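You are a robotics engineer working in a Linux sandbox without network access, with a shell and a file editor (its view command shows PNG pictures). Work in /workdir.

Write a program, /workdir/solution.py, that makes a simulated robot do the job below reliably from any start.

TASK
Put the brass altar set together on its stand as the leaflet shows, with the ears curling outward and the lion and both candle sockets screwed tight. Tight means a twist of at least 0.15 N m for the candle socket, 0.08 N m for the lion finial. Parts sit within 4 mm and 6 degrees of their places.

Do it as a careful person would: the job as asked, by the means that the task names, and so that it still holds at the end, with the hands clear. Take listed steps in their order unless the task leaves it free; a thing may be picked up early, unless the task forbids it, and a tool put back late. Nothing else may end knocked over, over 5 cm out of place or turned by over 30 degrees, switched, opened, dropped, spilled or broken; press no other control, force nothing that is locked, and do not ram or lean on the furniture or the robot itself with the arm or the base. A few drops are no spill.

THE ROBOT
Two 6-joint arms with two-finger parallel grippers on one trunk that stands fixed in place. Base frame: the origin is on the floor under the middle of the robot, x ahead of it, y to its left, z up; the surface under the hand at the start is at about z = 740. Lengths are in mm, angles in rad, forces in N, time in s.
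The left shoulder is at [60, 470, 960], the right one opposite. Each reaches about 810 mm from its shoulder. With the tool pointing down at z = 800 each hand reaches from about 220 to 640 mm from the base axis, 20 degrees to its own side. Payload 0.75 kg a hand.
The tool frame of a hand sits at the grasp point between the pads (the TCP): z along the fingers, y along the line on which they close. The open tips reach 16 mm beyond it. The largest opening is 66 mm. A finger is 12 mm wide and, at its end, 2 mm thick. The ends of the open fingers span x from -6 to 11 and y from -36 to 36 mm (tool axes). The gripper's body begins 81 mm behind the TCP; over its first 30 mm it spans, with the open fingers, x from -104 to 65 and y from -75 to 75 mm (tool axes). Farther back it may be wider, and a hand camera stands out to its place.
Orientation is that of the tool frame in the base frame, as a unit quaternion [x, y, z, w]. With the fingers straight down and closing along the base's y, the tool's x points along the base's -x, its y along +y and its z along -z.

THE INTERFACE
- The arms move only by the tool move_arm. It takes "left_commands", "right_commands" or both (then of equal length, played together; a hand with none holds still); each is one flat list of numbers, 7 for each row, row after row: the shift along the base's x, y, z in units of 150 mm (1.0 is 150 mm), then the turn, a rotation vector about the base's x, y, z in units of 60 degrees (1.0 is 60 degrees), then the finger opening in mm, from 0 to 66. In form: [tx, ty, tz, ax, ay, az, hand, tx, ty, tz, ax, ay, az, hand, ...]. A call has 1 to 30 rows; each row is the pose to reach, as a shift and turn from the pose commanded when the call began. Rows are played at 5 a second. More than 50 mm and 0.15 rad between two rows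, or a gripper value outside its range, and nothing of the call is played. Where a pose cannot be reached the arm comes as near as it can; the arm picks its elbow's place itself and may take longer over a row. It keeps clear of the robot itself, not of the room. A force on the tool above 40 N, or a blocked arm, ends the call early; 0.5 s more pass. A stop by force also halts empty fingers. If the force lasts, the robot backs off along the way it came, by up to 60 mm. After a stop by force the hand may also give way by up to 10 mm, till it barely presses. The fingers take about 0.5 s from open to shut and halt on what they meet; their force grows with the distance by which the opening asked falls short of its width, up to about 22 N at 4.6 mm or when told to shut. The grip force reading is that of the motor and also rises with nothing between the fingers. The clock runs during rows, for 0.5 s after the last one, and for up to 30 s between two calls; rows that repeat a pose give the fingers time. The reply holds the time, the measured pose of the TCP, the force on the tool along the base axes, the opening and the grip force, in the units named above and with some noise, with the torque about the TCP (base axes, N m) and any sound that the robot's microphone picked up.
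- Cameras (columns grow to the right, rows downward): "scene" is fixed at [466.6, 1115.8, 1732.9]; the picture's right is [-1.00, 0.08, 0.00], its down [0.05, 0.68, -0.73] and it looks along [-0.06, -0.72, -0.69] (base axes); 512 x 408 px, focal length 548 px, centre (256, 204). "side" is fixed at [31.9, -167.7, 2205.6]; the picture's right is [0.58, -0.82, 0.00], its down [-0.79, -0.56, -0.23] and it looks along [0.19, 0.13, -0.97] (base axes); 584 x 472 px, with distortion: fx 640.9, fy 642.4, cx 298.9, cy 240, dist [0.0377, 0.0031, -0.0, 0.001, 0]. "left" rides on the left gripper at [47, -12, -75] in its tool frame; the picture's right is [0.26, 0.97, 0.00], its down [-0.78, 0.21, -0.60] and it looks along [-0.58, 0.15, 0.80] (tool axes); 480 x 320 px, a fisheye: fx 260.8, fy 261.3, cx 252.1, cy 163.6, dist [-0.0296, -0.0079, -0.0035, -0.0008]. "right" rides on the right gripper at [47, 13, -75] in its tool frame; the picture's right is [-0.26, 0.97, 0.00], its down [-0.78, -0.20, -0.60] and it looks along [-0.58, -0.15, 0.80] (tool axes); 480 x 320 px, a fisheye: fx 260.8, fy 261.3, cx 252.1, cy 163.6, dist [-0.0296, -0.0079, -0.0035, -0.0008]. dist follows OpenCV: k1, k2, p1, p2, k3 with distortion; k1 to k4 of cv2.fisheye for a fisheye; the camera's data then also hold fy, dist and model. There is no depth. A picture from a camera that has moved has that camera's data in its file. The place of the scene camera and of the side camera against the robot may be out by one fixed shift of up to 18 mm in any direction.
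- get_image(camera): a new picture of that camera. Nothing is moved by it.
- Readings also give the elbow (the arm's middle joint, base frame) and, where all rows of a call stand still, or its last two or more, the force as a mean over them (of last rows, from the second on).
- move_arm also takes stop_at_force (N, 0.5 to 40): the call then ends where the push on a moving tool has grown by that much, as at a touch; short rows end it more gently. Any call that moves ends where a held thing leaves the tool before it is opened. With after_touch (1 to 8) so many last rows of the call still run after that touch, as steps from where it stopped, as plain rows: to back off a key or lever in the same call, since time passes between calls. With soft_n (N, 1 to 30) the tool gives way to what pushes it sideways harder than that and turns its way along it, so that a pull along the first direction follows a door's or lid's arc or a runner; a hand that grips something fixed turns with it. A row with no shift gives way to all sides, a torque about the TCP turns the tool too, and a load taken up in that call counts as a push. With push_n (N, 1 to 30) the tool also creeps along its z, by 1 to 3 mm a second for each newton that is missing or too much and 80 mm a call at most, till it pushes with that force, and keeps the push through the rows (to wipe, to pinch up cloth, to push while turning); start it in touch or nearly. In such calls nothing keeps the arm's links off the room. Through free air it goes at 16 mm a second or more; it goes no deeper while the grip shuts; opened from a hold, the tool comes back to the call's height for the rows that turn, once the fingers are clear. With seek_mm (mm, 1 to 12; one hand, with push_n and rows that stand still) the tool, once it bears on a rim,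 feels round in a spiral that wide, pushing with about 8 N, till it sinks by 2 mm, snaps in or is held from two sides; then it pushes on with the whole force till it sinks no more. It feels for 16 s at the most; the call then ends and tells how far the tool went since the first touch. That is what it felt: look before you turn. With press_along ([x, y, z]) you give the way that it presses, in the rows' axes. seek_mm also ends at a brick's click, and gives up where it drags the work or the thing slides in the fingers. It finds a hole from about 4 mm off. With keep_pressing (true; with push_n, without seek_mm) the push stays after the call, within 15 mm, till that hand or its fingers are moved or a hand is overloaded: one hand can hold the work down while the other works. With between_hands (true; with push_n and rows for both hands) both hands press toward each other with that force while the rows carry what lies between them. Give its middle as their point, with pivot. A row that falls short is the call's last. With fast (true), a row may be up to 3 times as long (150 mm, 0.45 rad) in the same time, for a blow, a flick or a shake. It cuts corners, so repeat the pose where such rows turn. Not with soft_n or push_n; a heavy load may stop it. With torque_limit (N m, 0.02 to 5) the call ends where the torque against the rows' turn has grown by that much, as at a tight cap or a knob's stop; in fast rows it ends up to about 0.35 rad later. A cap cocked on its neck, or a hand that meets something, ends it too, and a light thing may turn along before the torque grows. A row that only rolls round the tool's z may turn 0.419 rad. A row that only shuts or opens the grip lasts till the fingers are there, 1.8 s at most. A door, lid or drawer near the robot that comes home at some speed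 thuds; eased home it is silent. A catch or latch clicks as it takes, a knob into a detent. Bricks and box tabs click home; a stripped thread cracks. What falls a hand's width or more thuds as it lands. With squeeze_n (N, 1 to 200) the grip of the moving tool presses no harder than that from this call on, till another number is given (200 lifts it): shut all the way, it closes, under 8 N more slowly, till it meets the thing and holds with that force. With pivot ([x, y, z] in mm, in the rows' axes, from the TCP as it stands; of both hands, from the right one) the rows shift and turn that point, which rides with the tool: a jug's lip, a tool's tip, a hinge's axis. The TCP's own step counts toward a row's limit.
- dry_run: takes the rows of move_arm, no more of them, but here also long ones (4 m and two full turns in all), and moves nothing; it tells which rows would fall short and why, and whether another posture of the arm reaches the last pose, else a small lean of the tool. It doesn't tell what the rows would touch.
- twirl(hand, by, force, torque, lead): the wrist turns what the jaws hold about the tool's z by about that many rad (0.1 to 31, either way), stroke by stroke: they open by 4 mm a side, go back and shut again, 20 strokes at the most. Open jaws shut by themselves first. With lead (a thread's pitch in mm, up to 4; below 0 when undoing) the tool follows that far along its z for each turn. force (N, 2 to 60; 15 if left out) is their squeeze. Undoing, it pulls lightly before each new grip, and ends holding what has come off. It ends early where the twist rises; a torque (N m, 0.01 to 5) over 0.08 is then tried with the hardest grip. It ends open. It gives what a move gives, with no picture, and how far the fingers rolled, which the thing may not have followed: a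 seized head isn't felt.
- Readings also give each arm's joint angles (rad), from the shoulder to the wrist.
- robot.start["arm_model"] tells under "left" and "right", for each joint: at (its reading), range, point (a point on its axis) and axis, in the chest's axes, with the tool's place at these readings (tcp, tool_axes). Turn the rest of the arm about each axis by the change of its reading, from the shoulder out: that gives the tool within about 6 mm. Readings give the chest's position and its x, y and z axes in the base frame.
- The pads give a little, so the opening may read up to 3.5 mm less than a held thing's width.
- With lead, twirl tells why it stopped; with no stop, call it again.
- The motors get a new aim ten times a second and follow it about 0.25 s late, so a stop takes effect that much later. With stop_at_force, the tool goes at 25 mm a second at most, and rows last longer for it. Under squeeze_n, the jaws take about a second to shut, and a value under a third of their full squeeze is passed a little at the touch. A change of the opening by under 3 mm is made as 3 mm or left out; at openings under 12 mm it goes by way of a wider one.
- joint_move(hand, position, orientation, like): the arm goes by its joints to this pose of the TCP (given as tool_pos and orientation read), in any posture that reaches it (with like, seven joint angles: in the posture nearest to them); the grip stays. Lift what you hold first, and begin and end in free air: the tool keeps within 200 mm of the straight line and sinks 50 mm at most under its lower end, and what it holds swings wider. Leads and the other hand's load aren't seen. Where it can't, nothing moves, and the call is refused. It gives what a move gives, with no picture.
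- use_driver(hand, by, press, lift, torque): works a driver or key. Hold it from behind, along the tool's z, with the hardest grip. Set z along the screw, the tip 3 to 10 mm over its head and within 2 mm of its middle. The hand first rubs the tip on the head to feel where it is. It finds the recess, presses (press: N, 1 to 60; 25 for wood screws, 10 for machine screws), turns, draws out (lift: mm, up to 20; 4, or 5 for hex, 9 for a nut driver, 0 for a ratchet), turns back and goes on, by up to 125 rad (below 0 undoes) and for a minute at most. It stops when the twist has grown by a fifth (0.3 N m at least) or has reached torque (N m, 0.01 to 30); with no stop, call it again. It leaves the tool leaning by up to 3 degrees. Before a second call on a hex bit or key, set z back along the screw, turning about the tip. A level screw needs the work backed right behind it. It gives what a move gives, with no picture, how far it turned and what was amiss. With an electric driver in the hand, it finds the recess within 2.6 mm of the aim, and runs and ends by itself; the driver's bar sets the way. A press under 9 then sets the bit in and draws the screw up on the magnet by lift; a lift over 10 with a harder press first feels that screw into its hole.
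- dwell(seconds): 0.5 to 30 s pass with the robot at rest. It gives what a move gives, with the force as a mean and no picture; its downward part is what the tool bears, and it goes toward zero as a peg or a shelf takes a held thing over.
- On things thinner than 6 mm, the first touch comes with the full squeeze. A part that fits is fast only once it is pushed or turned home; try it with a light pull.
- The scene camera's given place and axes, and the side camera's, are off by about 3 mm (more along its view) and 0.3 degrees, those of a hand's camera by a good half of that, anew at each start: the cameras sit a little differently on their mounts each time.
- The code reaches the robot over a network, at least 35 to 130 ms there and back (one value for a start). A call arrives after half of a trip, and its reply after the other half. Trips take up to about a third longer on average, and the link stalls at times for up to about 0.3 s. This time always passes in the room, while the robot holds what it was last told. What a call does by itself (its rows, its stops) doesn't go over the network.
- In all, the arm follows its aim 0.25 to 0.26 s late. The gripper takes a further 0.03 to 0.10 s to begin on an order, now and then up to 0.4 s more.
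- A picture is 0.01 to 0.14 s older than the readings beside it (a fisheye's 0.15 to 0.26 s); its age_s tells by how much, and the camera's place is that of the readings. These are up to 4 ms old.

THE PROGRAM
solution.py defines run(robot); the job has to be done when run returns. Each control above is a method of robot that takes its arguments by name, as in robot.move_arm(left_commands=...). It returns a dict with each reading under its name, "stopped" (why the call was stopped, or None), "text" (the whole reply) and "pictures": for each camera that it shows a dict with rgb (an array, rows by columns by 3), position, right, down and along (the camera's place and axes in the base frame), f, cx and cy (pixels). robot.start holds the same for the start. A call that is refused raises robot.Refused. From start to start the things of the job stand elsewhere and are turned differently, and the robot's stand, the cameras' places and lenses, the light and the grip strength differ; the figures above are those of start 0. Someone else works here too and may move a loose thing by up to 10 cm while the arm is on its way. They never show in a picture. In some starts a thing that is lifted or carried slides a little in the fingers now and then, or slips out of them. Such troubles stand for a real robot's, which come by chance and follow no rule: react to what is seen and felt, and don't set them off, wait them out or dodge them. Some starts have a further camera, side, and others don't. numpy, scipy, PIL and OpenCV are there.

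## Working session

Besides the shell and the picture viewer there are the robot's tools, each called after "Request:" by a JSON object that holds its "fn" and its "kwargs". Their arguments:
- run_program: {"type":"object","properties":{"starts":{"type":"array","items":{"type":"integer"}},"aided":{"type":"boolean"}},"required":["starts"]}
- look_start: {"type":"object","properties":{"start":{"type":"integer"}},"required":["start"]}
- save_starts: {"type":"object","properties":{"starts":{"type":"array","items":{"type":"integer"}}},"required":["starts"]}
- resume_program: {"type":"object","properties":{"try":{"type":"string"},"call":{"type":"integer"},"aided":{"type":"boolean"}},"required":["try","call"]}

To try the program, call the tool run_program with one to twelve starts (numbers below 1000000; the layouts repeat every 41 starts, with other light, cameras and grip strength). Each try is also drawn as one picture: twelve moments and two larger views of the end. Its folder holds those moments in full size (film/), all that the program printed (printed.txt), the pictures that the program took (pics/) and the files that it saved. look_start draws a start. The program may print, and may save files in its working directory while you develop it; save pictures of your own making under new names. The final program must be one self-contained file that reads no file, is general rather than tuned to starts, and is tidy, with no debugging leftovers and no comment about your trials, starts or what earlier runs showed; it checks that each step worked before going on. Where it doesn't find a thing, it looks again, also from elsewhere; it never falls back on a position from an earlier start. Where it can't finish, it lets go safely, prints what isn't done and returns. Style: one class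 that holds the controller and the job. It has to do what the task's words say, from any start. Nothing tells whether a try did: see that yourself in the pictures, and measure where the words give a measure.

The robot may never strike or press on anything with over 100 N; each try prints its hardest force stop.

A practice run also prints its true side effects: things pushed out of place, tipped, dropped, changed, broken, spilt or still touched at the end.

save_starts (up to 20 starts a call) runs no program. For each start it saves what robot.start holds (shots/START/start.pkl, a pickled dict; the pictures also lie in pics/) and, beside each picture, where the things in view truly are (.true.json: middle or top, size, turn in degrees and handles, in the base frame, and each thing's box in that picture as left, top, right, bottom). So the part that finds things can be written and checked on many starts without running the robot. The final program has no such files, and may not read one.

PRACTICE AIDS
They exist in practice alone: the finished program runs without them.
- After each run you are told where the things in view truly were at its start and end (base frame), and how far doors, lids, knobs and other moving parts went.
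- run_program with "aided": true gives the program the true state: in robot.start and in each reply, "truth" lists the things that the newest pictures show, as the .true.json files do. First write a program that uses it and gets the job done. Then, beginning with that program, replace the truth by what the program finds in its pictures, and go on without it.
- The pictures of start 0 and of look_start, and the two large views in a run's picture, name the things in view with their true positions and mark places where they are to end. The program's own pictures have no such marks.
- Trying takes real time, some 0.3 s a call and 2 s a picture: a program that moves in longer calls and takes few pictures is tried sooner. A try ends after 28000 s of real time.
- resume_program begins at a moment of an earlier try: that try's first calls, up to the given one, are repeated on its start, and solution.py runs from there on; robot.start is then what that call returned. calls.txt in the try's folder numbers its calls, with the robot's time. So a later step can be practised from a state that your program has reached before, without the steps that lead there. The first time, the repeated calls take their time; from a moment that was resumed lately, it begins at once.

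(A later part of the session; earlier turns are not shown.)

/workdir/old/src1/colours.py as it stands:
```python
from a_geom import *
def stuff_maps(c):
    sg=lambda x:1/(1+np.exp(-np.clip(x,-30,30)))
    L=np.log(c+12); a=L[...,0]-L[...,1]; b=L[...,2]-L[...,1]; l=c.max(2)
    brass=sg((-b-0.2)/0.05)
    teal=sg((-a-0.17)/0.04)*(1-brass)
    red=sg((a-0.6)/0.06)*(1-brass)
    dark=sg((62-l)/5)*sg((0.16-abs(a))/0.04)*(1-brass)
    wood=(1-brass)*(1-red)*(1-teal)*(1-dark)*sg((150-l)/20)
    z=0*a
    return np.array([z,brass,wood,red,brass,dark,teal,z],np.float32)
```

```bash
cd /workdir && ls -la src dev && wc -l src/*.py dev/*.py
```

```text
dev:
total 60
drwxr-xr-x  3 agent agent 4096 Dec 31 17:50 .
drwxr-xr-x 11 agent agent 4096 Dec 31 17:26 ..
drwxr-xr-x  2 agent agent 4096 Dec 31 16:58 __pycache__
-rw-r--r--  1 agent agent  562 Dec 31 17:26 chk.py
-rw-r--r--  1 agent agent 2398 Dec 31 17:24 design.py
-rw-r--r--  1 agent agent 3850 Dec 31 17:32 off.py
-rw-r--r--  1 agent agent 2203 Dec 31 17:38 plan1.py
-rw-r--r--  1 agent agent  423 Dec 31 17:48 sh.py
-rw-r--r--  1 agent agent  374 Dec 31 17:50 t1.py
-rw-r--r--  1 agent agent 1935 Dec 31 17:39 t2.py
-rw-r--r--  1 agent agent  937 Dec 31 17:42 t3.py
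-rw-r--r--  1 agent agent  268 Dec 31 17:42 t4.py
-rw-r--r--  1 agent agent  990 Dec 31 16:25 util.py
-rw-r--r--  1 agent agent 2808 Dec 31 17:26 wrap.py
-rw-r--r--  1 agent agent 2201 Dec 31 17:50 x_views.py

src:
total 96
drwxr-xr-x  2 agent agent  4096 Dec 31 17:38 .
drwxr-xr-x 11 agent agent  4096 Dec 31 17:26 ..
-rw-r--r--  1 agent agent  9255 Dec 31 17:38 a_geom.py
-rw-r--r--  1 agent agent  7986 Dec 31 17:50 b_see.py
-rw-r--r--  1 agent agent  6808 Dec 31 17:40 c_arm.py
-rw-r--r--  1 agent agent  8757 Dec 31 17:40 d_parts.py
-rw-r--r--  1 agent agent 25414 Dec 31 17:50 e_job.py
-rw-r--r--  1 agent agent 12026 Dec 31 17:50 f_plan.py
-rw-r--r--  1 agent agent  6610 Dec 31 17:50 g_work.py
  242 src/a_geom.py
  151 src/b_see.py
  129 src/c_arm.py
  140 src/d_parts.py
  442 src/e_job.py
  186 src/f_plan.py
  144 src/g_work.py
    8 dev/chk.py
   50 dev/design.py
   67 dev/off.py
   37 dev/plan1.py
   10 dev/sh.py
    5 dev/t1.py
   32 dev/t2.py
   14 dev/t3.py
    3 dev/t4.py
   23 dev/util.py
   80 dev/wrap.py
   33 dev/x_views.py
 1796 total
```

```bash
cd /workdir && cat src/a_geom.py src/b_see.py
```

```text
"""Puts the brass altar set together on its stand.

The hand cameras find the parts by their outlines. Every picture also goes into one Kalman filter that holds the
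parts' poses and the errors of both arms, so that a held part can be brought to its seat within a millimetre.
Lengths are in mm and angles in rad. A twist is three turns followed by three shifts.
"""
import itertools
from types import SimpleNamespace as Rec

import cv2
import numpy as np
from scipy import ndimage
from scipy.linalg import block_diag
from scipy.spatial.transform import Rotation

DEG = np.pi / 180
UP = np.array([0.0, 0.0, 1.0])
TABLE_Z = 740.0
HANDS = ("left", "right")


# ---------------------------------------------------------------- poses and cameras

def length(v):
    return np.linalg.norm(v, axis=-1)


def unit(v):
    return v / (length(v)[..., None] + 1e-12)


def cross(a, b):
    return np.stack([a[..., 1] * b[..., 2] - a[..., 2] * b[..., 1], a[..., 2] * b[..., 0] - a[..., 0] * b[..., 2],
                     a[..., 0] * b[..., 1] - a[..., 1] * b[..., 0]], -1)


def pose(shift=(0, 0, 0), turn=(0, 0, 0)):
    """4 x 4 poses from shifts and rotation vectors."""
    shift, turn = np.broadcast_arrays(np.asarray(shift, float), np.asarray(turn, float))
    T = np.zeros(shift.shape[:-1] + (4, 4))
    T[..., :3, :3] = Rotation.from_rotvec(np.array(turn).reshape(-1, 3)).as_matrix().reshape(shift.shape + (3,))
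    T[..., :3, 3], T[..., 3, 3] = shift, 1
    return T


def at(x=0.0, y=0.0, z=0.0, yaw=0.0):
    x, y, z, yaw = np.broadcast_arrays(x, y, z, yaw)
    return pose(np.stack([x, y, z], -1), yaw[..., None] * UP)


def nudge(twist):
    return pose(twist[..., 3:], twist[..., :3])


def twist_of(T):
    turn = Rotation.from_matrix(T[..., :3, :3].reshape(-1, 3, 3)).as_rotvec()
    return np.concatenate([turn.reshape(T.shape[:-2] + (3,)), T[..., :3, 3]], -1)


def inverse(T):
    out = np.zeros(T.shape)
    out[..., :3, :3] = np.swapaxes(T[..., :3, :3], -1, -2)
    out[..., :3, 3] = -(out[..., :3, :3] @ T[..., :3, 3:])[..., 0]
    out[..., 3, 3] = 1
    return out


def carry(T, points):
    """Points moved by a pose, or the same points moved by each of many poses."""
    shift = T[:3, 3] if T.ndim == 2 else T[..., None, :3, 3]
    return np.asarray(points, float) @ np.swapaxes(T[..., :3, :3], -1, -2) + shift


def about(frame, move):
    """A move that is given in a frame, as a move in the frame's parent."""
    return frame @ move @ inverse(frame)


def between(A, B, share):
    """Poses on the straight way from A to B."""
    turn = twist_of(B @ inverse(A))[:3]
    share = np.asarray(share, float)[..., None]
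    return pose(A[:3, 3] + share * (B[:3, 3] - A[:3, 3]), share * turn) @ pose(-A[:3, 3]) @ A


def adjoint(T):
    """Takes a twist from the frame T to its parent frame."""
    A = np.zeros((6, 6))
    A[:3, :3] = A[3:, 3:] = T[:3, :3]
    A[3:, :3] = cross(T[:3, 3], T[:3, :3].T).T
    return A


def righted(T):
    """The pose after the smallest turn that sets its z upright."""
    axis = cross(T[:3, 2], UP)
    return about(pose(T[:3, 3]), pose(turn=unit(axis) * lean_of(T))) @ T


def lean_of(T):
    return np.arccos(np.clip(T[..., 2, 2], -1, 1))


def yaw_of(T):
    return np.arctan2(T[..., 1, 0], T[..., 0, 0])


def wrap(angle, period=2 * np.pi):
    return (angle + period / 2) % period - period / 2


def ramp(value, least, easy):
    """A cost that grows from 0 where a value is easy to 1 at its least, and is endless below that."""
    share = (easy - value) / (easy - least)
    return np.where(share > 1, np.inf, np.maximum(share, 0) ** 2)


def raised(T, height, back=0.0):
    """Poses moved up, and back along their own z."""
    return at(z=height) @ T @ at(z=-back)


def spread(turn, shift):
    """The sizes of a twist's six parts, from one or three turns in degrees and one or three shifts."""
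    return np.r_[np.broadcast_to(turn, 3) * DEG, np.broadcast_to(shift, 3)]


def project(cam, X):
    """Fisheye pixels of points in the camera's frame."""
    r = np.hypot(X[..., 0], X[..., 1]) + 1e-9
    t = np.minimum(np.arctan2(r, X[..., 2]), 1.45)
    s, k = t * t, cam.dist
    gain = t * (1 + s * (k[0] + s * (k[1] + s * (k[2] + s * k[3])))) / r
    return X[..., :2] * gain[..., None] * cam.f + cam.c


# ---------------------------------------------------------------- meshes

OTHER, BRASS, WOOD, RED, PINE, DARK, TEAL, STEEL = range(8)


def loft(rings, stuff, place=np.eye(4), capped=True):
    """A surface through rings of points that run anticlockwise about the way from the first to the last."""
    rings = np.array(rings, float)
    if capped:
        rings = np.concatenate([0 * rings[:1] + rings[0].mean(0), rings, 0 * rings[:1] + rings[-1].mean(0)])
    return carry(place, rings), np.broadcast_to(stuff, len(rings) - 1)


def circle(r, z, n=36):
    a = np.arange(n) * 2 * np.pi / n
    return np.c_[r * np.cos(a), r * np.sin(a), np.full(n, z)]


def oblong(a, b, z, corner=None):
    signs = [(1, 1), (-1, 1), (-1, -1), (1, -1)]
    if corner is None:
        return [(sx * a, sy * b, z) for sx, sy in signs]
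    return [(sx * (a - corner) + corner * np.cos(t), sy * (b - corner) + corner * np.sin(t), z)
            for i, (sx, sy) in enumerate(signs) for t in (i + np.linspace(0, 1, 6)) * np.pi / 2]


def turned(profile, stuff=BRASS, n=36, place=np.eye(4), capped=True):
    return loft([circle(r, z, n) for r, z in profile], stuff, place, capped)


def boxy(rings, stuff=BRASS, place=np.eye(4), capped=True):
    return loft([oblong(*ring) for ring in rings], stuff, place, capped)


def blob(centre, radii, lean=0.0):
    place = pose(centre, (0, lean * DEG, 0)) @ np.diag([*radii, 1])
    return turned([(np.sin(t), -np.cos(t)) for t in np.linspace(0, np.pi, 11)], n=16, place=place, capped=False)


def mesh(pieces):
    """Faces and edges of some lofts."""
    points, quads, edges, stuff = [], [], [], []
    for rings, bands in pieces:
        k, n = rings.shape[:2]
        v = sum(map(len, points)) + np.arange(k * n).reshape(k, n)
        f = sum(map(len, quads)) + np.arange((k - 1) * n).reshape(k - 1, n)
        w = np.roll(v, -1, 1)
        points.append(rings.reshape(-1, 3))
        quads.append(np.stack([v[:-1], w[:-1], w[1:], v[1:]], -1).reshape(-1, 4))
        edges.append(np.stack([v[1:-1], w[1:-1], f[:-1], f[1:]], -1).reshape(-1, 4))
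        edges.append(np.stack([v[:-1], v[1:], np.roll(f, 1, 1), f], -1).reshape(-1, 4))
        stuff.append(np.repeat(bands, n))
    V, Q, E = np.concatenate(points), np.concatenate(quads), np.concatenate(edges)
    N = unit(cross(V[Q[:, 2]] - V[Q[:, 0]], V[Q[:, 3]] - V[Q[:, 1]]))
    E = E[length(V[E[:, 0]] - V[E[:, 1]]) > 1e-6]
    middle = (V.min(0) + V.max(0)) / 2
    return Rec(V=V, Q=Q, E=E, N=N, offset=(N * V[Q].mean(1)).sum(1), stuff=np.concatenate(stuff),
               crease=(N[E[:, 2]] * N[E[:, 3]]).sum(1) < 0.6, middle=middle, radius=length(V - middle).max())


def first_hit(bodies, dirs):
    """Distance and stuff of what rays from the camera meet first. Bodies are (mesh, pose in the camera's frame)."""
    depth, stuff = np.full(len(dirs), np.inf), np.zeros(len(dirs), int)
    for m, T in bodies:
        middle = carry(T, m.middle)
        gap = middle @ middle - m.radius ** 2
        near = np.flatnonzero(dirs @ middle > np.sqrt(gap)) if gap > 0 else np.arange(len(dirs))
        if not len(near):
            continue
        eye = inverse(T)[:3, 3]
        height = m.offset - m.N @ eye
        front = np.flatnonzero(height < 0)
        corners = (m.V - eye)[m.Q[front]]
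        walls = unit(cross(np.roll(corners, -1, 1), corners)).astype(np.float32)
        local = (dirs[near] @ T[:3, :3]).astype(np.float32)
        inside = local @ walls[:, 0].T >= -1e-7
        inside &= local @ walls[:, 2].T >= -1e-7
        ray, face = np.nonzero(inside)
        keep = ((local[ray] * walls[face, 1]).sum(1) >= -1e-7) & ((local[ray] * walls[face, 3]).sum(1) >= -1e-7)
        ray, face = near[ray[keep]], front[face[keep]]
        t = height[face] / np.minimum((dirs[ray] @ T[:3, :3] * m.N[face]).sum(1), -1e-6)
        np.minimum.at(depth, ray, t)
        won = t <= depth[ray]
        stuff[ray[won]] = m.stuff[face[won]]
    return depth, stuff


def edge_points(m, T, step):
    """Points, about step radians apart, on the outline and creases of a mesh at the pose T in the camera's frame."""
    eye = inverse(T)[:3, 3]
    front = m.N @ eye > m.offset
    one, two = front[m.E[:, 2]], front[m.E[:, 3]]
    E = m.E[(one != two) | (m.crease & one)]
    a, along = m.V[E[:, 0]], m.V[E[:, 1]] - m.V[E[:, 0]]
    sight = a + along / 2 - eye
    span = length(cross(along, unit(sight))) / np.maximum(length(sight), 30) + 1e-9
    ends = np.cumsum(span)
    marks = np.arange(step / 2, span.sum(), step)
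    i = np.minimum(np.searchsorted(ends, marks), len(ends) - 1)
    share = 1 - (ends[i] - marks) / span[i]
    E, x = E[i], a[i] + share[:, None] * along[i]
    inner = np.where(front[E[:, 2]], E[:, 2], E[:, 3])
    outer = E[:, 2] + E[:, 3] - inner
    normal = unit(cross(along[i], x - eye))
    normal *= np.sign((normal * (x - m.V[m.Q[inner]].mean(1))).sum(1) + 1e-12)[:, None]
    return Rec(x=x, normal=normal, outline=~front[outer], inner=m.stuff[inner], outer=m.stuff[outer])
from a_geom import *


# ---------------------------------------------------------------- outlines in pictures

def stuff_maps(colour):
    """How much each pixel looks like each stuff, judged by its hue and brightness. Brass passes for pine, too."""
    def step(x):
        return 0.5 + 0.5 * np.tanh(x / 2)

    level, green, bright = np.log(colour + 12), colour[..., 1], colour.max(2)
    red, blue = level[..., 0] - level[..., 1], level[..., 2] - level[..., 1]
    table = (red < -0.12) & (blue > -0.15) & (green > 70)
    cast = np.median(blue[table]) if table.sum() > 2000 else 0.0
    sure = np.clip((bright - 15) / 35, 0.2, 1)  # the hue of a dark pixel is mostly grain
    red, blue = (red + 1.2 * cast) * sure, (blue - cast) * sure
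    yellow = step((-blue - 0.19) / 0.04)
    pine = yellow * step((blue + 0.46) / 0.03) * step((red - 0.07) / 0.025) * step((205 - green) / 8)
    plain = 1 - yellow
    shine = plain * step((green - 238) / 5)
    teal = plain * step((-red - 0.15) / 0.03) * step((bright - 45) / 5)
    crimson = plain * step((red - 0.56) / 0.05)
    dark = (plain - teal) * step((62 - bright) / 5) * step((0.12 - red) / 0.03)
    wood = np.maximum(plain - crimson - dark, 0) * step((red - 0.02) / 0.04) * step((190 - green) / 20)
    maps = {BRASS: yellow - pine + 0.7 * shine, WOOD: wood, RED: crimson, PINE: yellow, DARK: dark, TEAL: teal}
    return np.array([maps.get(stuff, 0 * red) * 255 for stuff in range(8)]).astype(np.uint8)


def read_camera(picture):
    """A hand camera's picture with its lens, its given pose, and what each pixel seems to show."""
    u, _, vt = np.linalg.svd(np.array([picture["right"], picture["down"], picture["along"]], float).T)
    given = pose(picture["position"])
    given[:3, :3] = u @ vt
    colour = cv2.GaussianBlur(np.asarray(picture["rgb"], np.float32), (0, 0), 0.6)
    black = cv2.morphologyEx((colour.max(2) < 5).astype(np.uint8), cv2.MORPH_OPEN, np.ones((5, 5)))
    return Rec(given=given, f=np.array([picture["f"], picture["fy"]], float), dist=picture["dist"], colour=colour,
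               c=np.array([picture["cx"], picture["cy"]], float) - 0.5, stuff=stuff_maps(colour),
               valid=255 * cv2.erode(1 - black, np.ones((7, 7)), borderValue=0))


def sample(image, uv):
    """Bilinear values of an image at an array of pixels."""
    flat = uv.reshape(-1, 2).astype(np.float32)
    count = len(flat)
    flat = np.resize(flat, (count // 1024 + 1, 1024, 2))
    out = cv2.remap(image, flat, None, cv2.INTER_LINEAR, borderMode=cv2.BORDER_REPLICATE)
    return out.reshape(-1, *image.shape[2:])[:count].reshape(uv.shape[:-1] + image.shape[2:])


def stuff_at(cam, stuff, uv):
    """How much the pixels look like the stuff that is named for each."""
    rows = cam.stuff.shape[1]
    spots = np.stack([uv[..., 0], np.clip(uv[..., 1], 0, rows - 1) + rows * np.asarray(stuff)], -1)
    return sample(cam.stuff.reshape(-1, cam.stuff.shape[2]), spots) / 255


def open_at(cam, uv):
    """Whether the pixels are in the picture and show something else than the dark robot."""
    return (sample(cam.valid, uv) == 255) & (stuff_at(cam, DARK, uv) < 0.5)


def some(rows, keep):
    return Rec(**{key: value[keep] for key, value in vars(rows).items()})


def visible_edges(cam, bodies, wanted, spacing=3.0):
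    """The edge points of the wanted bodies that the camera should see, with the stuff on both of their sides."""
    found = []
    for index in wanted:
        m, T = bodies[index]
        middle = carry(T, m.middle)
        far = length(middle)
        if far < m.radius or np.arccos(middle[2] / far) - np.arcsin(m.radius / far) < 1.05:
            e = edge_points(m, T, spacing / cam.f[0])
            e.body, e.X, e.M = np.full(len(e.x), index), carry(T, e.x), e.normal @ T[:3, :3].T
            found.append(vars(e))
    if not found:
        return None
    e = Rec(**{key: np.concatenate([f[key] for f in found]) for key in found[0]})
    e.uv = project(cam, e.X)
    e = some(e, (sample(cam.valid, e.uv) == 255) & (e.X[:, 2] > 5))
    e.size = length(e.X) / cam.f[0]
    depth, behind = first_hit(bodies, unit(e.X + e.M * (e.size * np.where(e.outline, 1.0, 0.2))[:, None]))
    e.outer = np.where(e.outline, behind, e.outer)
    e.step = project(cam, e.X + e.M * e.size[:, None]) - e.uv
    e.marked = (e.inner != e.outer) & (e.inner != STEEL)
    e = some(e, depth > length(e.X) - 1.0)
    return e if len(e.x) else None


def find_edges(cam, e, reach):
    """Looks across each edge point for the picture's edges: their offsets in pixels and how well they suit."""
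    offsets = np.arange(-reach - 2.5, reach + 2.6, 0.5)
    line = e.uv[:, None] + offsets[:, None] * e.step[:, None]
    along = unit(e.step)[:, None, ::-1] * [-1, 1]
    colour = sum(sample(cam.colour, line + k * along) for k in (-1.2, 0, 1.2)) / 3
    own = stuff_at(cam, e.inner[:, None], line)
    change = length(colour[:, 6:-4] - colour[:, 4:-6])
    strength = change / (12 + 0.12 * colour[:, 5:-5].mean(2))
    within, beyond = np.maximum(own[:, :-10], own[:, 2:-8]), np.minimum(own[:, 10:], own[:, 8:-2])
    suits = np.where(e.marked[:, None], np.clip(within - beyond, 0.03, 1), 0.4)
    dark = stuff_at(cam, DARK, line)
    suits = suits * np.where(((e.inner != DARK) & (e.outer != DARK))[:, None], 1 - 0.9 * dark[:, 10:], 1)
    score = suits * strength ** 2 / (strength ** 2 + 0.25) * (sample(cam.valid, line[:, 5:-5]) == 255)
    before, here, after = change[:, :-2], change[:, 1:-1], change[:, 2:]
    score = score[:, 1:-1] * ((here > before) & (here >= after))
    exact = offsets[6:-6] + 0.25 * (before - after) / np.minimum(before - 2 * here + after, -1e-3)
    best = np.argsort(-score, axis=1)[:, :4]
    e.scores = np.take_along_axis(score, best, 1)
    e.offsets = np.where(e.scores > 0, np.take_along_axis(exact, best, 1), 99.0)
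    return e


def match(e, moved, sigma):
    """For each edge point, moved by so many pixels, the offset to its edge in the picture and the trust in it."""
    odds = e.scores * np.exp(-0.5 * ((e.offsets - moved[:, None]) / sigma[:, None]) ** 2)
    total = odds.sum(1) + 1e-9
    return (odds * e.offsets).sum(1) / total, (odds * e.scores).sum(1) / (total + 0.12)


def contrast(cam, e, poses, gap):
    """For poses of a body in the camera's frame: the sum over its outline of its stuff inside less its stuff
    outside, and how many points of the outline are open to view."""
    inside, outside = (project(cam, carry(poses, e.x + e.normal * side)) for side in (-(min(gap, 3.0) + gap) / 2, gap))
    seen = open_at(cam, inside) & (sample(cam.valid, outside) == 255)
    return ((stuff_at(cam, e.inner, inside) - stuff_at(cam, e.inner, outside)) * seen).sum(-1), seen.sum(-1)


def best_pose(cams, shape, T, frame, reach, rng, rounds=4, tries=250):
    """The pose of a mesh, within a reach of twists in a frame, whose outline suits the pictures best; its score."""
    score = 0.0
    for k in range(rounds):
        twists = rng.uniform(-1, 1, (tries, 6)) * reach * 0.45 ** k
        twists[0] = 0
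        poses = about(frame, nudge(twists)) @ T
        lever = length(carry(T, shape.middle) - frame[:3, 3]) + shape.radius / 2
        coarse = (reach[:3].max() * lever + reach[3:].max()) * 0.45 ** k / 6
        total, seen, count = 0.0, 0.0, 0
        for cam in cams:
            back = inverse(cam.T)
            e = visible_edges(cam, [(shape, back @ T)] + cam.bodies, [0], 4.0)
            if e is not None and e.marked.sum() > 5:
                e = some(e, np.flatnonzero(e.marked)[::e.marked.sum() // 70 + 1])
                gain, points = contrast(cam, e, back @ poses, max(coarse, 1.5 * np.median(e.size)))
                total, seen, count = total + gain, seen + points, count + len(e.x)
        if not count:
            return T, 0.0
        scores = total / np.maximum(seen, 0.7 * np.max(seen) + 10)
        T, score = poses[scores.argmax()], scores.max()
        frame = about(frame, nudge(twists[scores.argmax()])) @ frame
    return T, score
```

```bash
cd /workdir && cat src/c_arm.py src/d_parts.py
```

```text
from a_geom import *


# ---------------------------------------------------------------- the arms

SHOULDER = {"left": at(60, 470, 960), "right": at(60, -470, 960)}
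SENSE = {"left": np.array([-1, 1, 1, -1, 1, -1]), "right": np.ones(6)}  # makes both arms' joints turn alike
JOINTS = [0, 1, 3, 4, 5, 6]  # the readings that belong to a joint
LINKS = np.array([(0, 0, 0), (0, 0, 0), (59.55, 0, 300), (0, 0, 200), (0, 0, 100), (0, 0, 199.7)])
AXES = [2, 1, 1, 2, 1, 2]
LOWER = np.array([-3.054, -1.815, 0.2, -3.054, -1.832, -3.054])
UPPER = np.array([3.054, 1.221, 3.106, 3.054, 2.199, 3.054])
MARGINS = np.array([[(5, 5, 12, 5, 5, 5), (20, 20, 36, 25, 20, 25)],  # the least and the easy way to each range's ends
                    [(5, 0.8, 20, 5, 3, 5), (20, 7, 35, 25, 15, 25)]]) * DEG
MASSES = [(1, 0.79, (21, 0, 227)), (2, 0.32, (0, 0, 106)), (3, 0.41, (0, 0, 51)), (4, 0.12, (-11, 0, 47)),
          (5, 0.59, (-23, 0, -91))]  # link, kg, centre
SAG = np.array([0, 0.18, 0.15, 0.45, 0.47, 0.45]) * DEG  # how far a joint gives for each N m
DOWN = pose(turn=(0, np.pi, 0))

# Balls (x, y, z, radius) round the gripper, a finger with its pad at y = 0, and the links.
GRIPPER_BALLS = np.array(
    [(x, y, -97, 21) for x in (-14, 10) for y in range(-56, 57, 28)]
    + [(x, y, z, 19) for x in (-88, -64, -42) for y in (-9, 9) for z in (-98, -120)]
    + [(x, y, -82, 17) for x in (36, 50) for y in (-14, 14)]
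    + [(0, 0, z, 40) for z in (-135, -165, -200)], float)
FINGER_BALLS = np.array(
    [(x, 1.2, 14.5, 1.7) for x in (0, 4, 8)] + [(x, 3, 7, 3.2) for x in (-2, 8)] + [(x, 5, -2, 4.5) for x in (-4, 9)]
    + [(x, 8.5, -14, 6.5) for x in (-6, 9)] + [(x, 13, -30, 9) for x in (-9, 10)]
    + [(x, 16, -49, 12) for x in (-11, 4, 19)] + [(x, 18, -68, 12) for x in (-5, 7)], float)
LINK_BALLS = [(1, np.array([(0, 0, 150, 45), (0, 0, 220, 45), (20, 0, 290, 50)], float)),
              (2, np.array([(0, 0, z, 36) for z in range(0, 300, 40)], float))]

# Joint angles of the right arm; the left arm's are their mirror image.
SURVEY = np.array([(-30, 10, 100, 40, 115, -15), (-5, -5, 110, 20, 85, -10), (-5, 20, 70, 5, 115, -65),
                   (10, 25, 65, 0, 100, -65), (5, -25, 125, -10, 70, -60), (50, -35, 130, -40, 75, -55),
                   (60, 25, 70, 5, 85, 45), (45, 20, 80, 30, 70, 55), (45, -10, 115, 15, 70, 35)]) * DEG
REST = np.array([-10, -48, 118, 0, 100, 0]) * DEG
MIRROR = {"left": np.array([-1, 1, 1, -1, 1, -1]), "right": np.ones(6)}


def frames(base, q):
    """The six links' poses for joint angles (or rows of them); the last is the tool's."""
    out, T = [], base
    for offset, axis, angle in zip(LINKS, AXES, np.moveaxis(np.asarray(q, float), -1, 0)):
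        step = np.zeros(angle.shape + (4, 4))
        i, j = (axis + 1) % 3, (axis + 2) % 3
        step[..., i, i] = step[..., j, j] = np.cos(angle)
        step[..., j, i], step[..., i, j] = np.sin(angle), -np.sin(angle)
        step[..., axis, axis], step[..., :3, 3], step[..., 3, 3] = 1, offset, 1
        T = T @ step
        out.append(T)
    return out


def joints_for(T, flip):
    """Joint angles for tool poses in the shoulder's frame, with the wrist bent one way (1) or the other (-1)."""
    wrist = T[..., :3, 3] - LINKS[5, 2] * T[..., :3, 2]
    upper, fore, crook = length(LINKS[2]), LINKS[3, 2] + LINKS[4, 2], np.arctan2(LINKS[2, 0], LINKS[2, 2])
    cosine = (length(wrist) ** 2 - upper ** 2 - fore ** 2) / (2 * upper * fore)
    bend = np.arccos(np.clip(cosine, -1, 1))
    waist = np.arctan2(wrist[..., 1], wrist[..., 0])
    shoulder = (np.arctan2(length(wrist[..., :2]), wrist[..., 2]) - crook
                - np.arctan2(fore * np.sin(bend), upper + fore * np.cos(bend)))
    slope = shoulder + bend + crook
    x = np.stack([np.cos(waist) * np.cos(slope), np.sin(waist) * np.cos(slope), -np.sin(slope)], -1)
    y = np.stack([-np.sin(waist), np.cos(waist), 0 * waist], -1)
    M = np.stack([x, y, cross(x, y)], -2) @ T[..., :3, :3]
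    return np.stack([waist, shoulder, bend + crook, np.arctan2(flip * M[..., 1, 2], flip * M[..., 0, 2]),
                     flip * np.arccos(np.clip(M[..., 2, 2], -1, 1)),
                     np.arctan2(flip * M[..., 2, 1], -flip * M[..., 2, 0])], -1)


def joint_twists(links):
    """The twist in the base frame that each joint gives, as columns."""
    axes = np.array([T[:3, axis] for T, axis in zip(links, AXES)])
    return np.c_[axes, cross(np.array([T[:3, 3] for T in links]), axes)].T


def weight_torques(q, load):
    """The torques (N m) of the arm's weight and of a load (kg) at the tool."""
    links = frames(np.eye(4), q)
    torques = np.zeros(np.shape(q))
    for link, kg, centre in MASSES + [(5, load, (0, 0, 0))]:
        spot = links[link][..., :3, :3] @ centre + links[link][..., :3, 3]
        for j in range(link + 1):
            moment = cross(spot - links[j][..., :3, 3], -9.81e-3 * kg * UP)
            torques[..., j] += (moment * links[j][..., :3, AXES[j]]).sum(-1)
    return torques


def friction_band(torques):
    """How far each joint trails its aim when it slides."""
    return (np.array([0.25, 0.18, 0.28, 0.16, 0.14, 0.26]) + [0, 0.08, 0.06, 0, 0.05, 0] * abs(torques)) * DEG


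def finger_balls(gap):
    one = FINGER_BALLS + [0, gap / 2, 0, 0]
    return np.r_[one, one * [1, -1, 1, 1]]


def solid(a, b, z0, z1, corner=0.0, x=0.0, y=0.0):
    """An upright box with rounded corners: its pose, half sizes and corner radius."""
    return at(x, y, (z0 + z1) / 2), np.array([a, b, (z1 - z0) / 2]), corner


def drum(r, z0, z1, x=0.0, y=0.0):
    return solid(r, r, z0, z1, r, x, y)


ROBOT_SOLIDS = [solid(200, 604, 798, 834, x=-16), drum(62, 834, 1010, 60, 470), drum(62, 834, 1010, 60, -470)]


def clearance(T, balls, solids, cap=40.0):
    """For each pose, the least distance (up to cap) between balls that ride on it and the solids."""
    shape, T = T.shape[:-2], T.reshape(-1, 4, 4)
    least = np.full(len(T), cap)
    middle = (balls[:, :3].min(0) + balls[:, :3].max(0)) / 2
    radius = (length(balls[:, :3] - middle) + balls[:, 3]).max()
    centres = T[:, :3, :3] @ middle + T[:, :3, 3]
    for place, half, corner in solids:
        back = inverse(place)
        near = np.flatnonzero(length(np.maximum(abs(carry(back, centres)) - half, 0)) < radius + least)
        if len(near):
            x, y, z = np.moveaxis(abs((back @ T[near])[:, :3] @ np.c_[balls[:, :3], np.ones(len(balls))].T), 1, 0)
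            x, y, z = x - (half[0] - corner), y - (half[1] - corner), z - half[2]
            flat = np.hypot(np.maximum(x, 0), np.maximum(y, 0)) + np.minimum(np.maximum(x, y), 0) - corner
            far = np.hypot(np.maximum(flat, 0), np.maximum(z, 0)) + np.minimum(np.maximum(flat, z), 0)
            least[near] = np.minimum(least[near], (far - balls[:, 3]).min(1))
    return least.reshape(shape)
from c_arm import *


# ---------------------------------------------------------------- the parts

def bored(profile, bore=4.6, n=36):
    top = profile[-1][1]
    return turned([(bore, 0)] + profile + [(bore, top), (bore - 0.8, top - 1)], n=n)


def grips(point, width, pitches, yaws=(0,), bite=6.0, cost=0.0):
    """Tool poses in a part's frame that pinch it level at a point, which lies bite beyond the TCP."""
    return [Rec(T=at(*point, yaw * DEG) @ pose(turn=(0, -pitch * DEG, 0)) @ DOWN @ at(-2.5, 0, -bite),
                point=np.array(point, float), width=width, cost=cost + 0.5 * (pitch * DEG) ** 2)
            for pitch in pitches for yaw in yaws]


def opening_for(width):
    return min(width + 16, 66)


def lying(shape, dip=0.0, roll=0.0):
    """A part's pose on its side over the origin, with its top dipping so many degrees."""
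    T = pose(turn=(0, (90 + dip) * DEG, 0)) @ at(yaw=roll * DEG)
    points = carry(T, shape.V)
    return pose(-np.r_[(points.min(0) + points.max(0))[:2] / 2, points[:, 2].min()]) @ T


def part(pieces, solids, kg=0.0, turns=24, holds=(), sides=(), stands=True):
    """A kind of part. It looks the same after each of so many turns; sides are its ways to lie (dip, roll)."""
    shape = mesh(pieces)
    balls = [shape.V[0]]
    while len(balls) < 24:
        balls.append(shape.V[length(shape.V[:, None] - np.array(balls)).min(1).argmax()])
    rests = [np.eye(4)] * stands + [lying(shape, *side) for side in sides]
    return Rec(mesh=shape, solids=solids, kg=kg, turns=turns, holds=list(holds), balls=np.c_[balls, np.zeros(24)],
               rests=rests, footing=length(carry(rests[0], shape.V)[:, :2]).max())


STAND_FLOOR, STAND_TOP, STICK_X, ROD_TOP = 24.5, 31.0, 138.2, 163.5
EAR_BAND = [(-4.5, 0, 4.5, 0), (-4.5, 19.3, 4.5, 19.3), (-6.1, 19.9, 7, 19.4), (0, 38.5, 13.8, 35.6),
            (2.3, 45.7, 13.7, 45.7), (1.2, 57.2, 12.4, 56.9), (4.1, 69, 14.8, 65.8), (11.9, 82.4, 16.8, 70),
            (19.5, 84.7, 22.7, 67.7), (28.1, 82.2, 29.4, 72.9)]
FINGER_RINGS = [(-80.3, -14.1, 15.8, 7.9, 29), (-60.7, -16, 20.2, 6.4, 26.1), (-50.3, -23.8, 29.9, 6, 25.6),
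                (-35.2, -19.1, 19.3, 4.9, 22.8), (-26.2, -16, 17.3, 4.1, 19.8), (16, -1.1, 8.8, 0, 1.5)]
FINGERS = [mesh([loft([[(x1, s * y1, z), (x0, s * y1, z), (x0, s * y0, z), (x1, s * y0, z)][::s]
                       for z, x0, x1, y0, y1 in FINGER_RINGS], DARK)]) for s in (1, -1)]
ANY_PITCH = (-90, -75, -60, -45, -30, -15, 0, 15, 30, 45, 60, 75, 90)

KINDS = {
    "stand": part(
        [boxy([(1, 1, 11), (190, 58, 11), (190, 58, STAND_TOP), (175, 41, STAND_TOP)], WOOD, capped=False),
         boxy([(97, 54, STAND_TOP), (43.2, 32.2, STAND_TOP), (43.2, 32.2, STAND_FLOOR), (1, 1, STAND_FLOOR)],
              [WOOD, WOOD, RED], capped=False)]
        + [turned([(52, STAND_TOP), (37.4, STAND_TOP), (37.4, STAND_FLOOR), (1, STAND_FLOOR)], [WOOD, WOOD, RED], 48,
                  at(x), False) for x in (-STICK_X, STICK_X)],
        [solid(190, 58, 0, STAND_TOP)], turns=2),
    "rack": part([boxy([(100, 30, 0), (100, 30, 24)], PINE)], [solid(100, 30, 0, 24)], turns=2),
    "burner": part(
        [boxy([(41.1, 30.2, 0), (41.1, 30.2, 9)]),
         boxy([(29.9, 16.9, 34.8, 11.9), (42.2, 30.8, 36.6, 15.5), (50.6, 33.1, 53.4, 21), (52.8, 36.4, 62.8, 22.5),
               (49.6, 33.7, 73, 21.3), (38.5, 26.1, 87.7, 16.8), (38.6, 26.2, 97.3, 16.2), (40.2, 27.6, 100.9, 17.3),
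               (40.6, 28, 102.6, 18.7), (35.9, 25, 102.7, 16.2), (34.8, 24.6, 86.4, 14.6)])]
        + [boxy([(9, 7.8, 54.3), (9, 7.8, 76.9), (5.5, 4.7, 76.9), (5.5, 4.7, 60)], place=at(x)) for x in (-59.2, 59.2)]
        + [turned([(5.2, 9), (5.2, 35)], n=12, place=at(x, y)) for x in (-30, 30) for y in (-20, 20)],
        [solid(41, 30, 0, 40), solid(53, 36.5, 36, 78, 21), solid(41, 28, 78, 103, 16), solid(68, 8, 54, 77)],
        0.5, 2, grips((0, 0, 95), 52, (-55, -45, -30, -15, 0, 15, 30, 45, 55, 65), bite=6)
        + grips((37.5, 0, 95), 5, (-50, -35, -20, 0, 20, 35, 50), (90, 270), 9, 4.0)),
    "ear": part(
        [loft([[(x1, 3.8, z1), (x0, 3.8, z0), (x0, -3.8, z0), (x1, -3.8, z1)] for x0, z0, x1, z1 in EAR_BAND], BRASS)],
        [solid(10, 4, 0, 66, x=4), solid(13, 4, 66, 85, x=16)],
        0.06, 1, grips((7.5, 0, 55), 8, ANY_PITCH, (0, 180), 8) + grips((10, 0, 69), 8, ANY_PITCH, (0, 180), 8, 0.7)
        + grips((7.3, 0, 51), 12, ANY_PITCH, (90, 270), 8, 0.6),
        [(0, 90), (0, -90)], stands=False),
    "lid": part(
        [boxy([(35, 23, 0, 14.8), (35, 23.5, 5.9, 13), (39.6, 27.2, 6, 17.3), (40.6, 28.1, 15.8, 18.6),
               (35.4, 23.9, 20.3, 14.4), (27.4, 19.2, 28.4, 12), (13.2, 11.9, 33.9, 6.7)]),
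         turned([(2.1, 30), (2.1, 42.6)], STEEL, 12)],
        [solid(41, 28, 0, 19, 16), solid(29, 20, 19, 33, 12), drum(3, 33, 43)],
        0.12, 2, grips((0, 0, 13.5), 56, (-45, -30, -15, 0, 15, 30, 45, 55), bite=12)
        + grips((0, 0, 40), 4, (-45, -30, 0, 30, 45, 60), range(0, 180, 20), 14, 2.0)),
    "lion": part(
        [turned([(3.5, 4), (3.8, 0), (13.8, 0), (13.8, 9.5)]), blob((-3.5, 0, 18.7), (12.1, 9, 7.8), 1.6),
         blob((3.4, 0, 25.5), (8.7, 8.6, 9.1)), blob((4.2, 0, 37.5), (9.5, 9.6, 11.5), -2.4),
         blob((12.5, 0, 36.9), (5.7, 5, 4.1)), blob((-12.5, 0, 28.6), (3.8, 3.7, 10.6))]
        + [blob((5.2, y, 48.1), (2.3, 2.3, 2.3)) for y in (-7.8, 7.8)]
        + [loft([circle(2.5, 9.5, 12) + (10.9, y, 0), circle(2.5, 27, 12) + (7.9, y, 0)], BRASS) for y in (-6.1, 6.1)],
        [drum(14, 0, 10), solid(17, 10, 10, 50, 9, x=1)],
        0.08, 1, grips((0, 0, 6), 27.6, (-135, -110, -90, -75, -60, -50, -40, -32, 32, 40, 50, 60, 75, 90, 110, 135),
                       (60, 75, 90, 105, 120, 240, 255, 270, 285, 300), 10),
        [(7.5, 90), (7.5, -90)]),
    "foot": part(
        [turned([(35, 0), (36, 8.5), (32, 8.7), (32.5, 12.1), (27.2, 15.4), (19, 21.6), (12.6, 29.4), (12.2, 35.7),
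                 (13.2, 37.6), (14.3, 40)], n=48), turned([(2.8, 38), (2.8, ROD_TOP)], STEEL, 16)],
        [drum(36, 0, 14), drum(22, 14, 24), drum(14.5, 24, 40), drum(3, 40, 164)],
        0.3, 24, grips((0, 0, 100), 6, ANY_PITCH, bite=8) + grips((0, 0, 37), 27, ANY_PITCH, bite=10), [(11.4, 0)]),
    "baluster": part(
        [bored([(13.4, 0), (14.7, 1.9), (17.5, 6.3), (19.8, 12.2), (20.5, 17.1), (19.2, 23.9), (16.8, 29.1),
                (12.6, 36.5), (11.9, 42.1), (12.5, 46)])],
        [drum(20.5, 0, 30), drum(14, 30, 46)],
        0.15, 24, grips((0, 0, 20), 41, ANY_PITCH, bite=8) + grips((0, 0, 41), 25, ANY_PITCH, bite=10), [(10, 0)]),
    "catcher": part(
        [bored([(11.9, 0), (19.6, 3), (31.1, 8.2), (42.4, 12.2), (42.7, 13.3), (30, 9.1), (18, 6), (10.2, 6.6),
                (10.4, 22.6), (12, 25.1), (12.6, 26)], n=48)],
        [drum(20, 0, 7), drum(43, 7, 13.5), drum(12.6, 13, 26)],
        0.12, 24, grips((0, 0, 20), 23, (-45, -30, -15, 0, 15, 30, 45, 55), bite=10)),
    "sleeve": part(
        [bored([(12.4, 0), (12.5, 3.6), (9.2, 7.8), (9.8, 16.5), (11.9, 19.7), (9.1, 25.1), (10.3, 32.6),
                (11.8, 36.3), (12.5, 40)])],
        [drum(12.5, 0, 40)], 0.06, 24, grips((0, 0, 24), 23, ANY_PITCH, bite=8), [(0, 0)]),
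    "socket": part(
        [turned([(12.4, 0), (13.4, 11.8), (12.3, 13.5), (13.1, 29.6), (15.2, 31.6), (15.6, 32), (10.3, 32),
                 (10.3, 11.8)])],
        [drum(13.5, 0, 29), drum(15.6, 29, 32)], 0.06, 24, grips((0, 0, 19), 26, ANY_PITCH, bite=9), [(-4, 0)]),
    "candle": part(
        [turned([(7.8, 0), (7.8, 65.6), (3.1, 71.9)], RED, 24)],
        [drum(8, 0, 76)], 0.015, 24, grips((0, 0, 48), 16, ANY_PITCH, bite=8), [(0, 0)]),
}
RACK_SLOTS = [("candle", -80), ("ear", -32.3), ("ear", 23.6), ("candle", 80)]
RACK_FLOOR = 5.0


def seats_on(stand):
    """The parts' places in the leaflet's order. A part enters its seat from rise above it and has some play there."""
    def seat(kind, base, T, rise, play, twist=0.0):
        seats.append(Rec(kind=kind, base=base, T=T, rise=rise, play=play, twist=twist, thing=None, done=False))
        return seats[-1]

    seats, ground = [], Rec(thing=stand, base=None, done=True)
    burner = seat("burner", ground, at(z=STAND_FLOOR), 6.5, 1.5)
    for yaw in (0, np.pi):
        seat("ear", burner, at(yaw=yaw) @ at(59.2, 0, 58), 19, 0.8)
    seat("lion", seat("lid", burner, at(z=96.7), 6, 1.0), at(z=34), 8.6, 0.3, 0.08)
    feet = [seat("foot", ground, at(x, 0, STAND_FLOOR), 6.5, 1.0) for x in (-STICK_X, STICK_X)]
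    for kind, z in (("baluster", 40), ("catcher", 86), ("sleeve", 112)):
        for foot in feet:
            seat(kind, foot, at(z=z), ROD_TOP - z, 0.6)
    for socket in [seat("socket", foot, at(z=152), ROD_TOP - 152, 0.3, 0.15) for foot in feet]:
        seat("candle", socket, at(z=11.8), 20.2, 1.5)
    return seats
```

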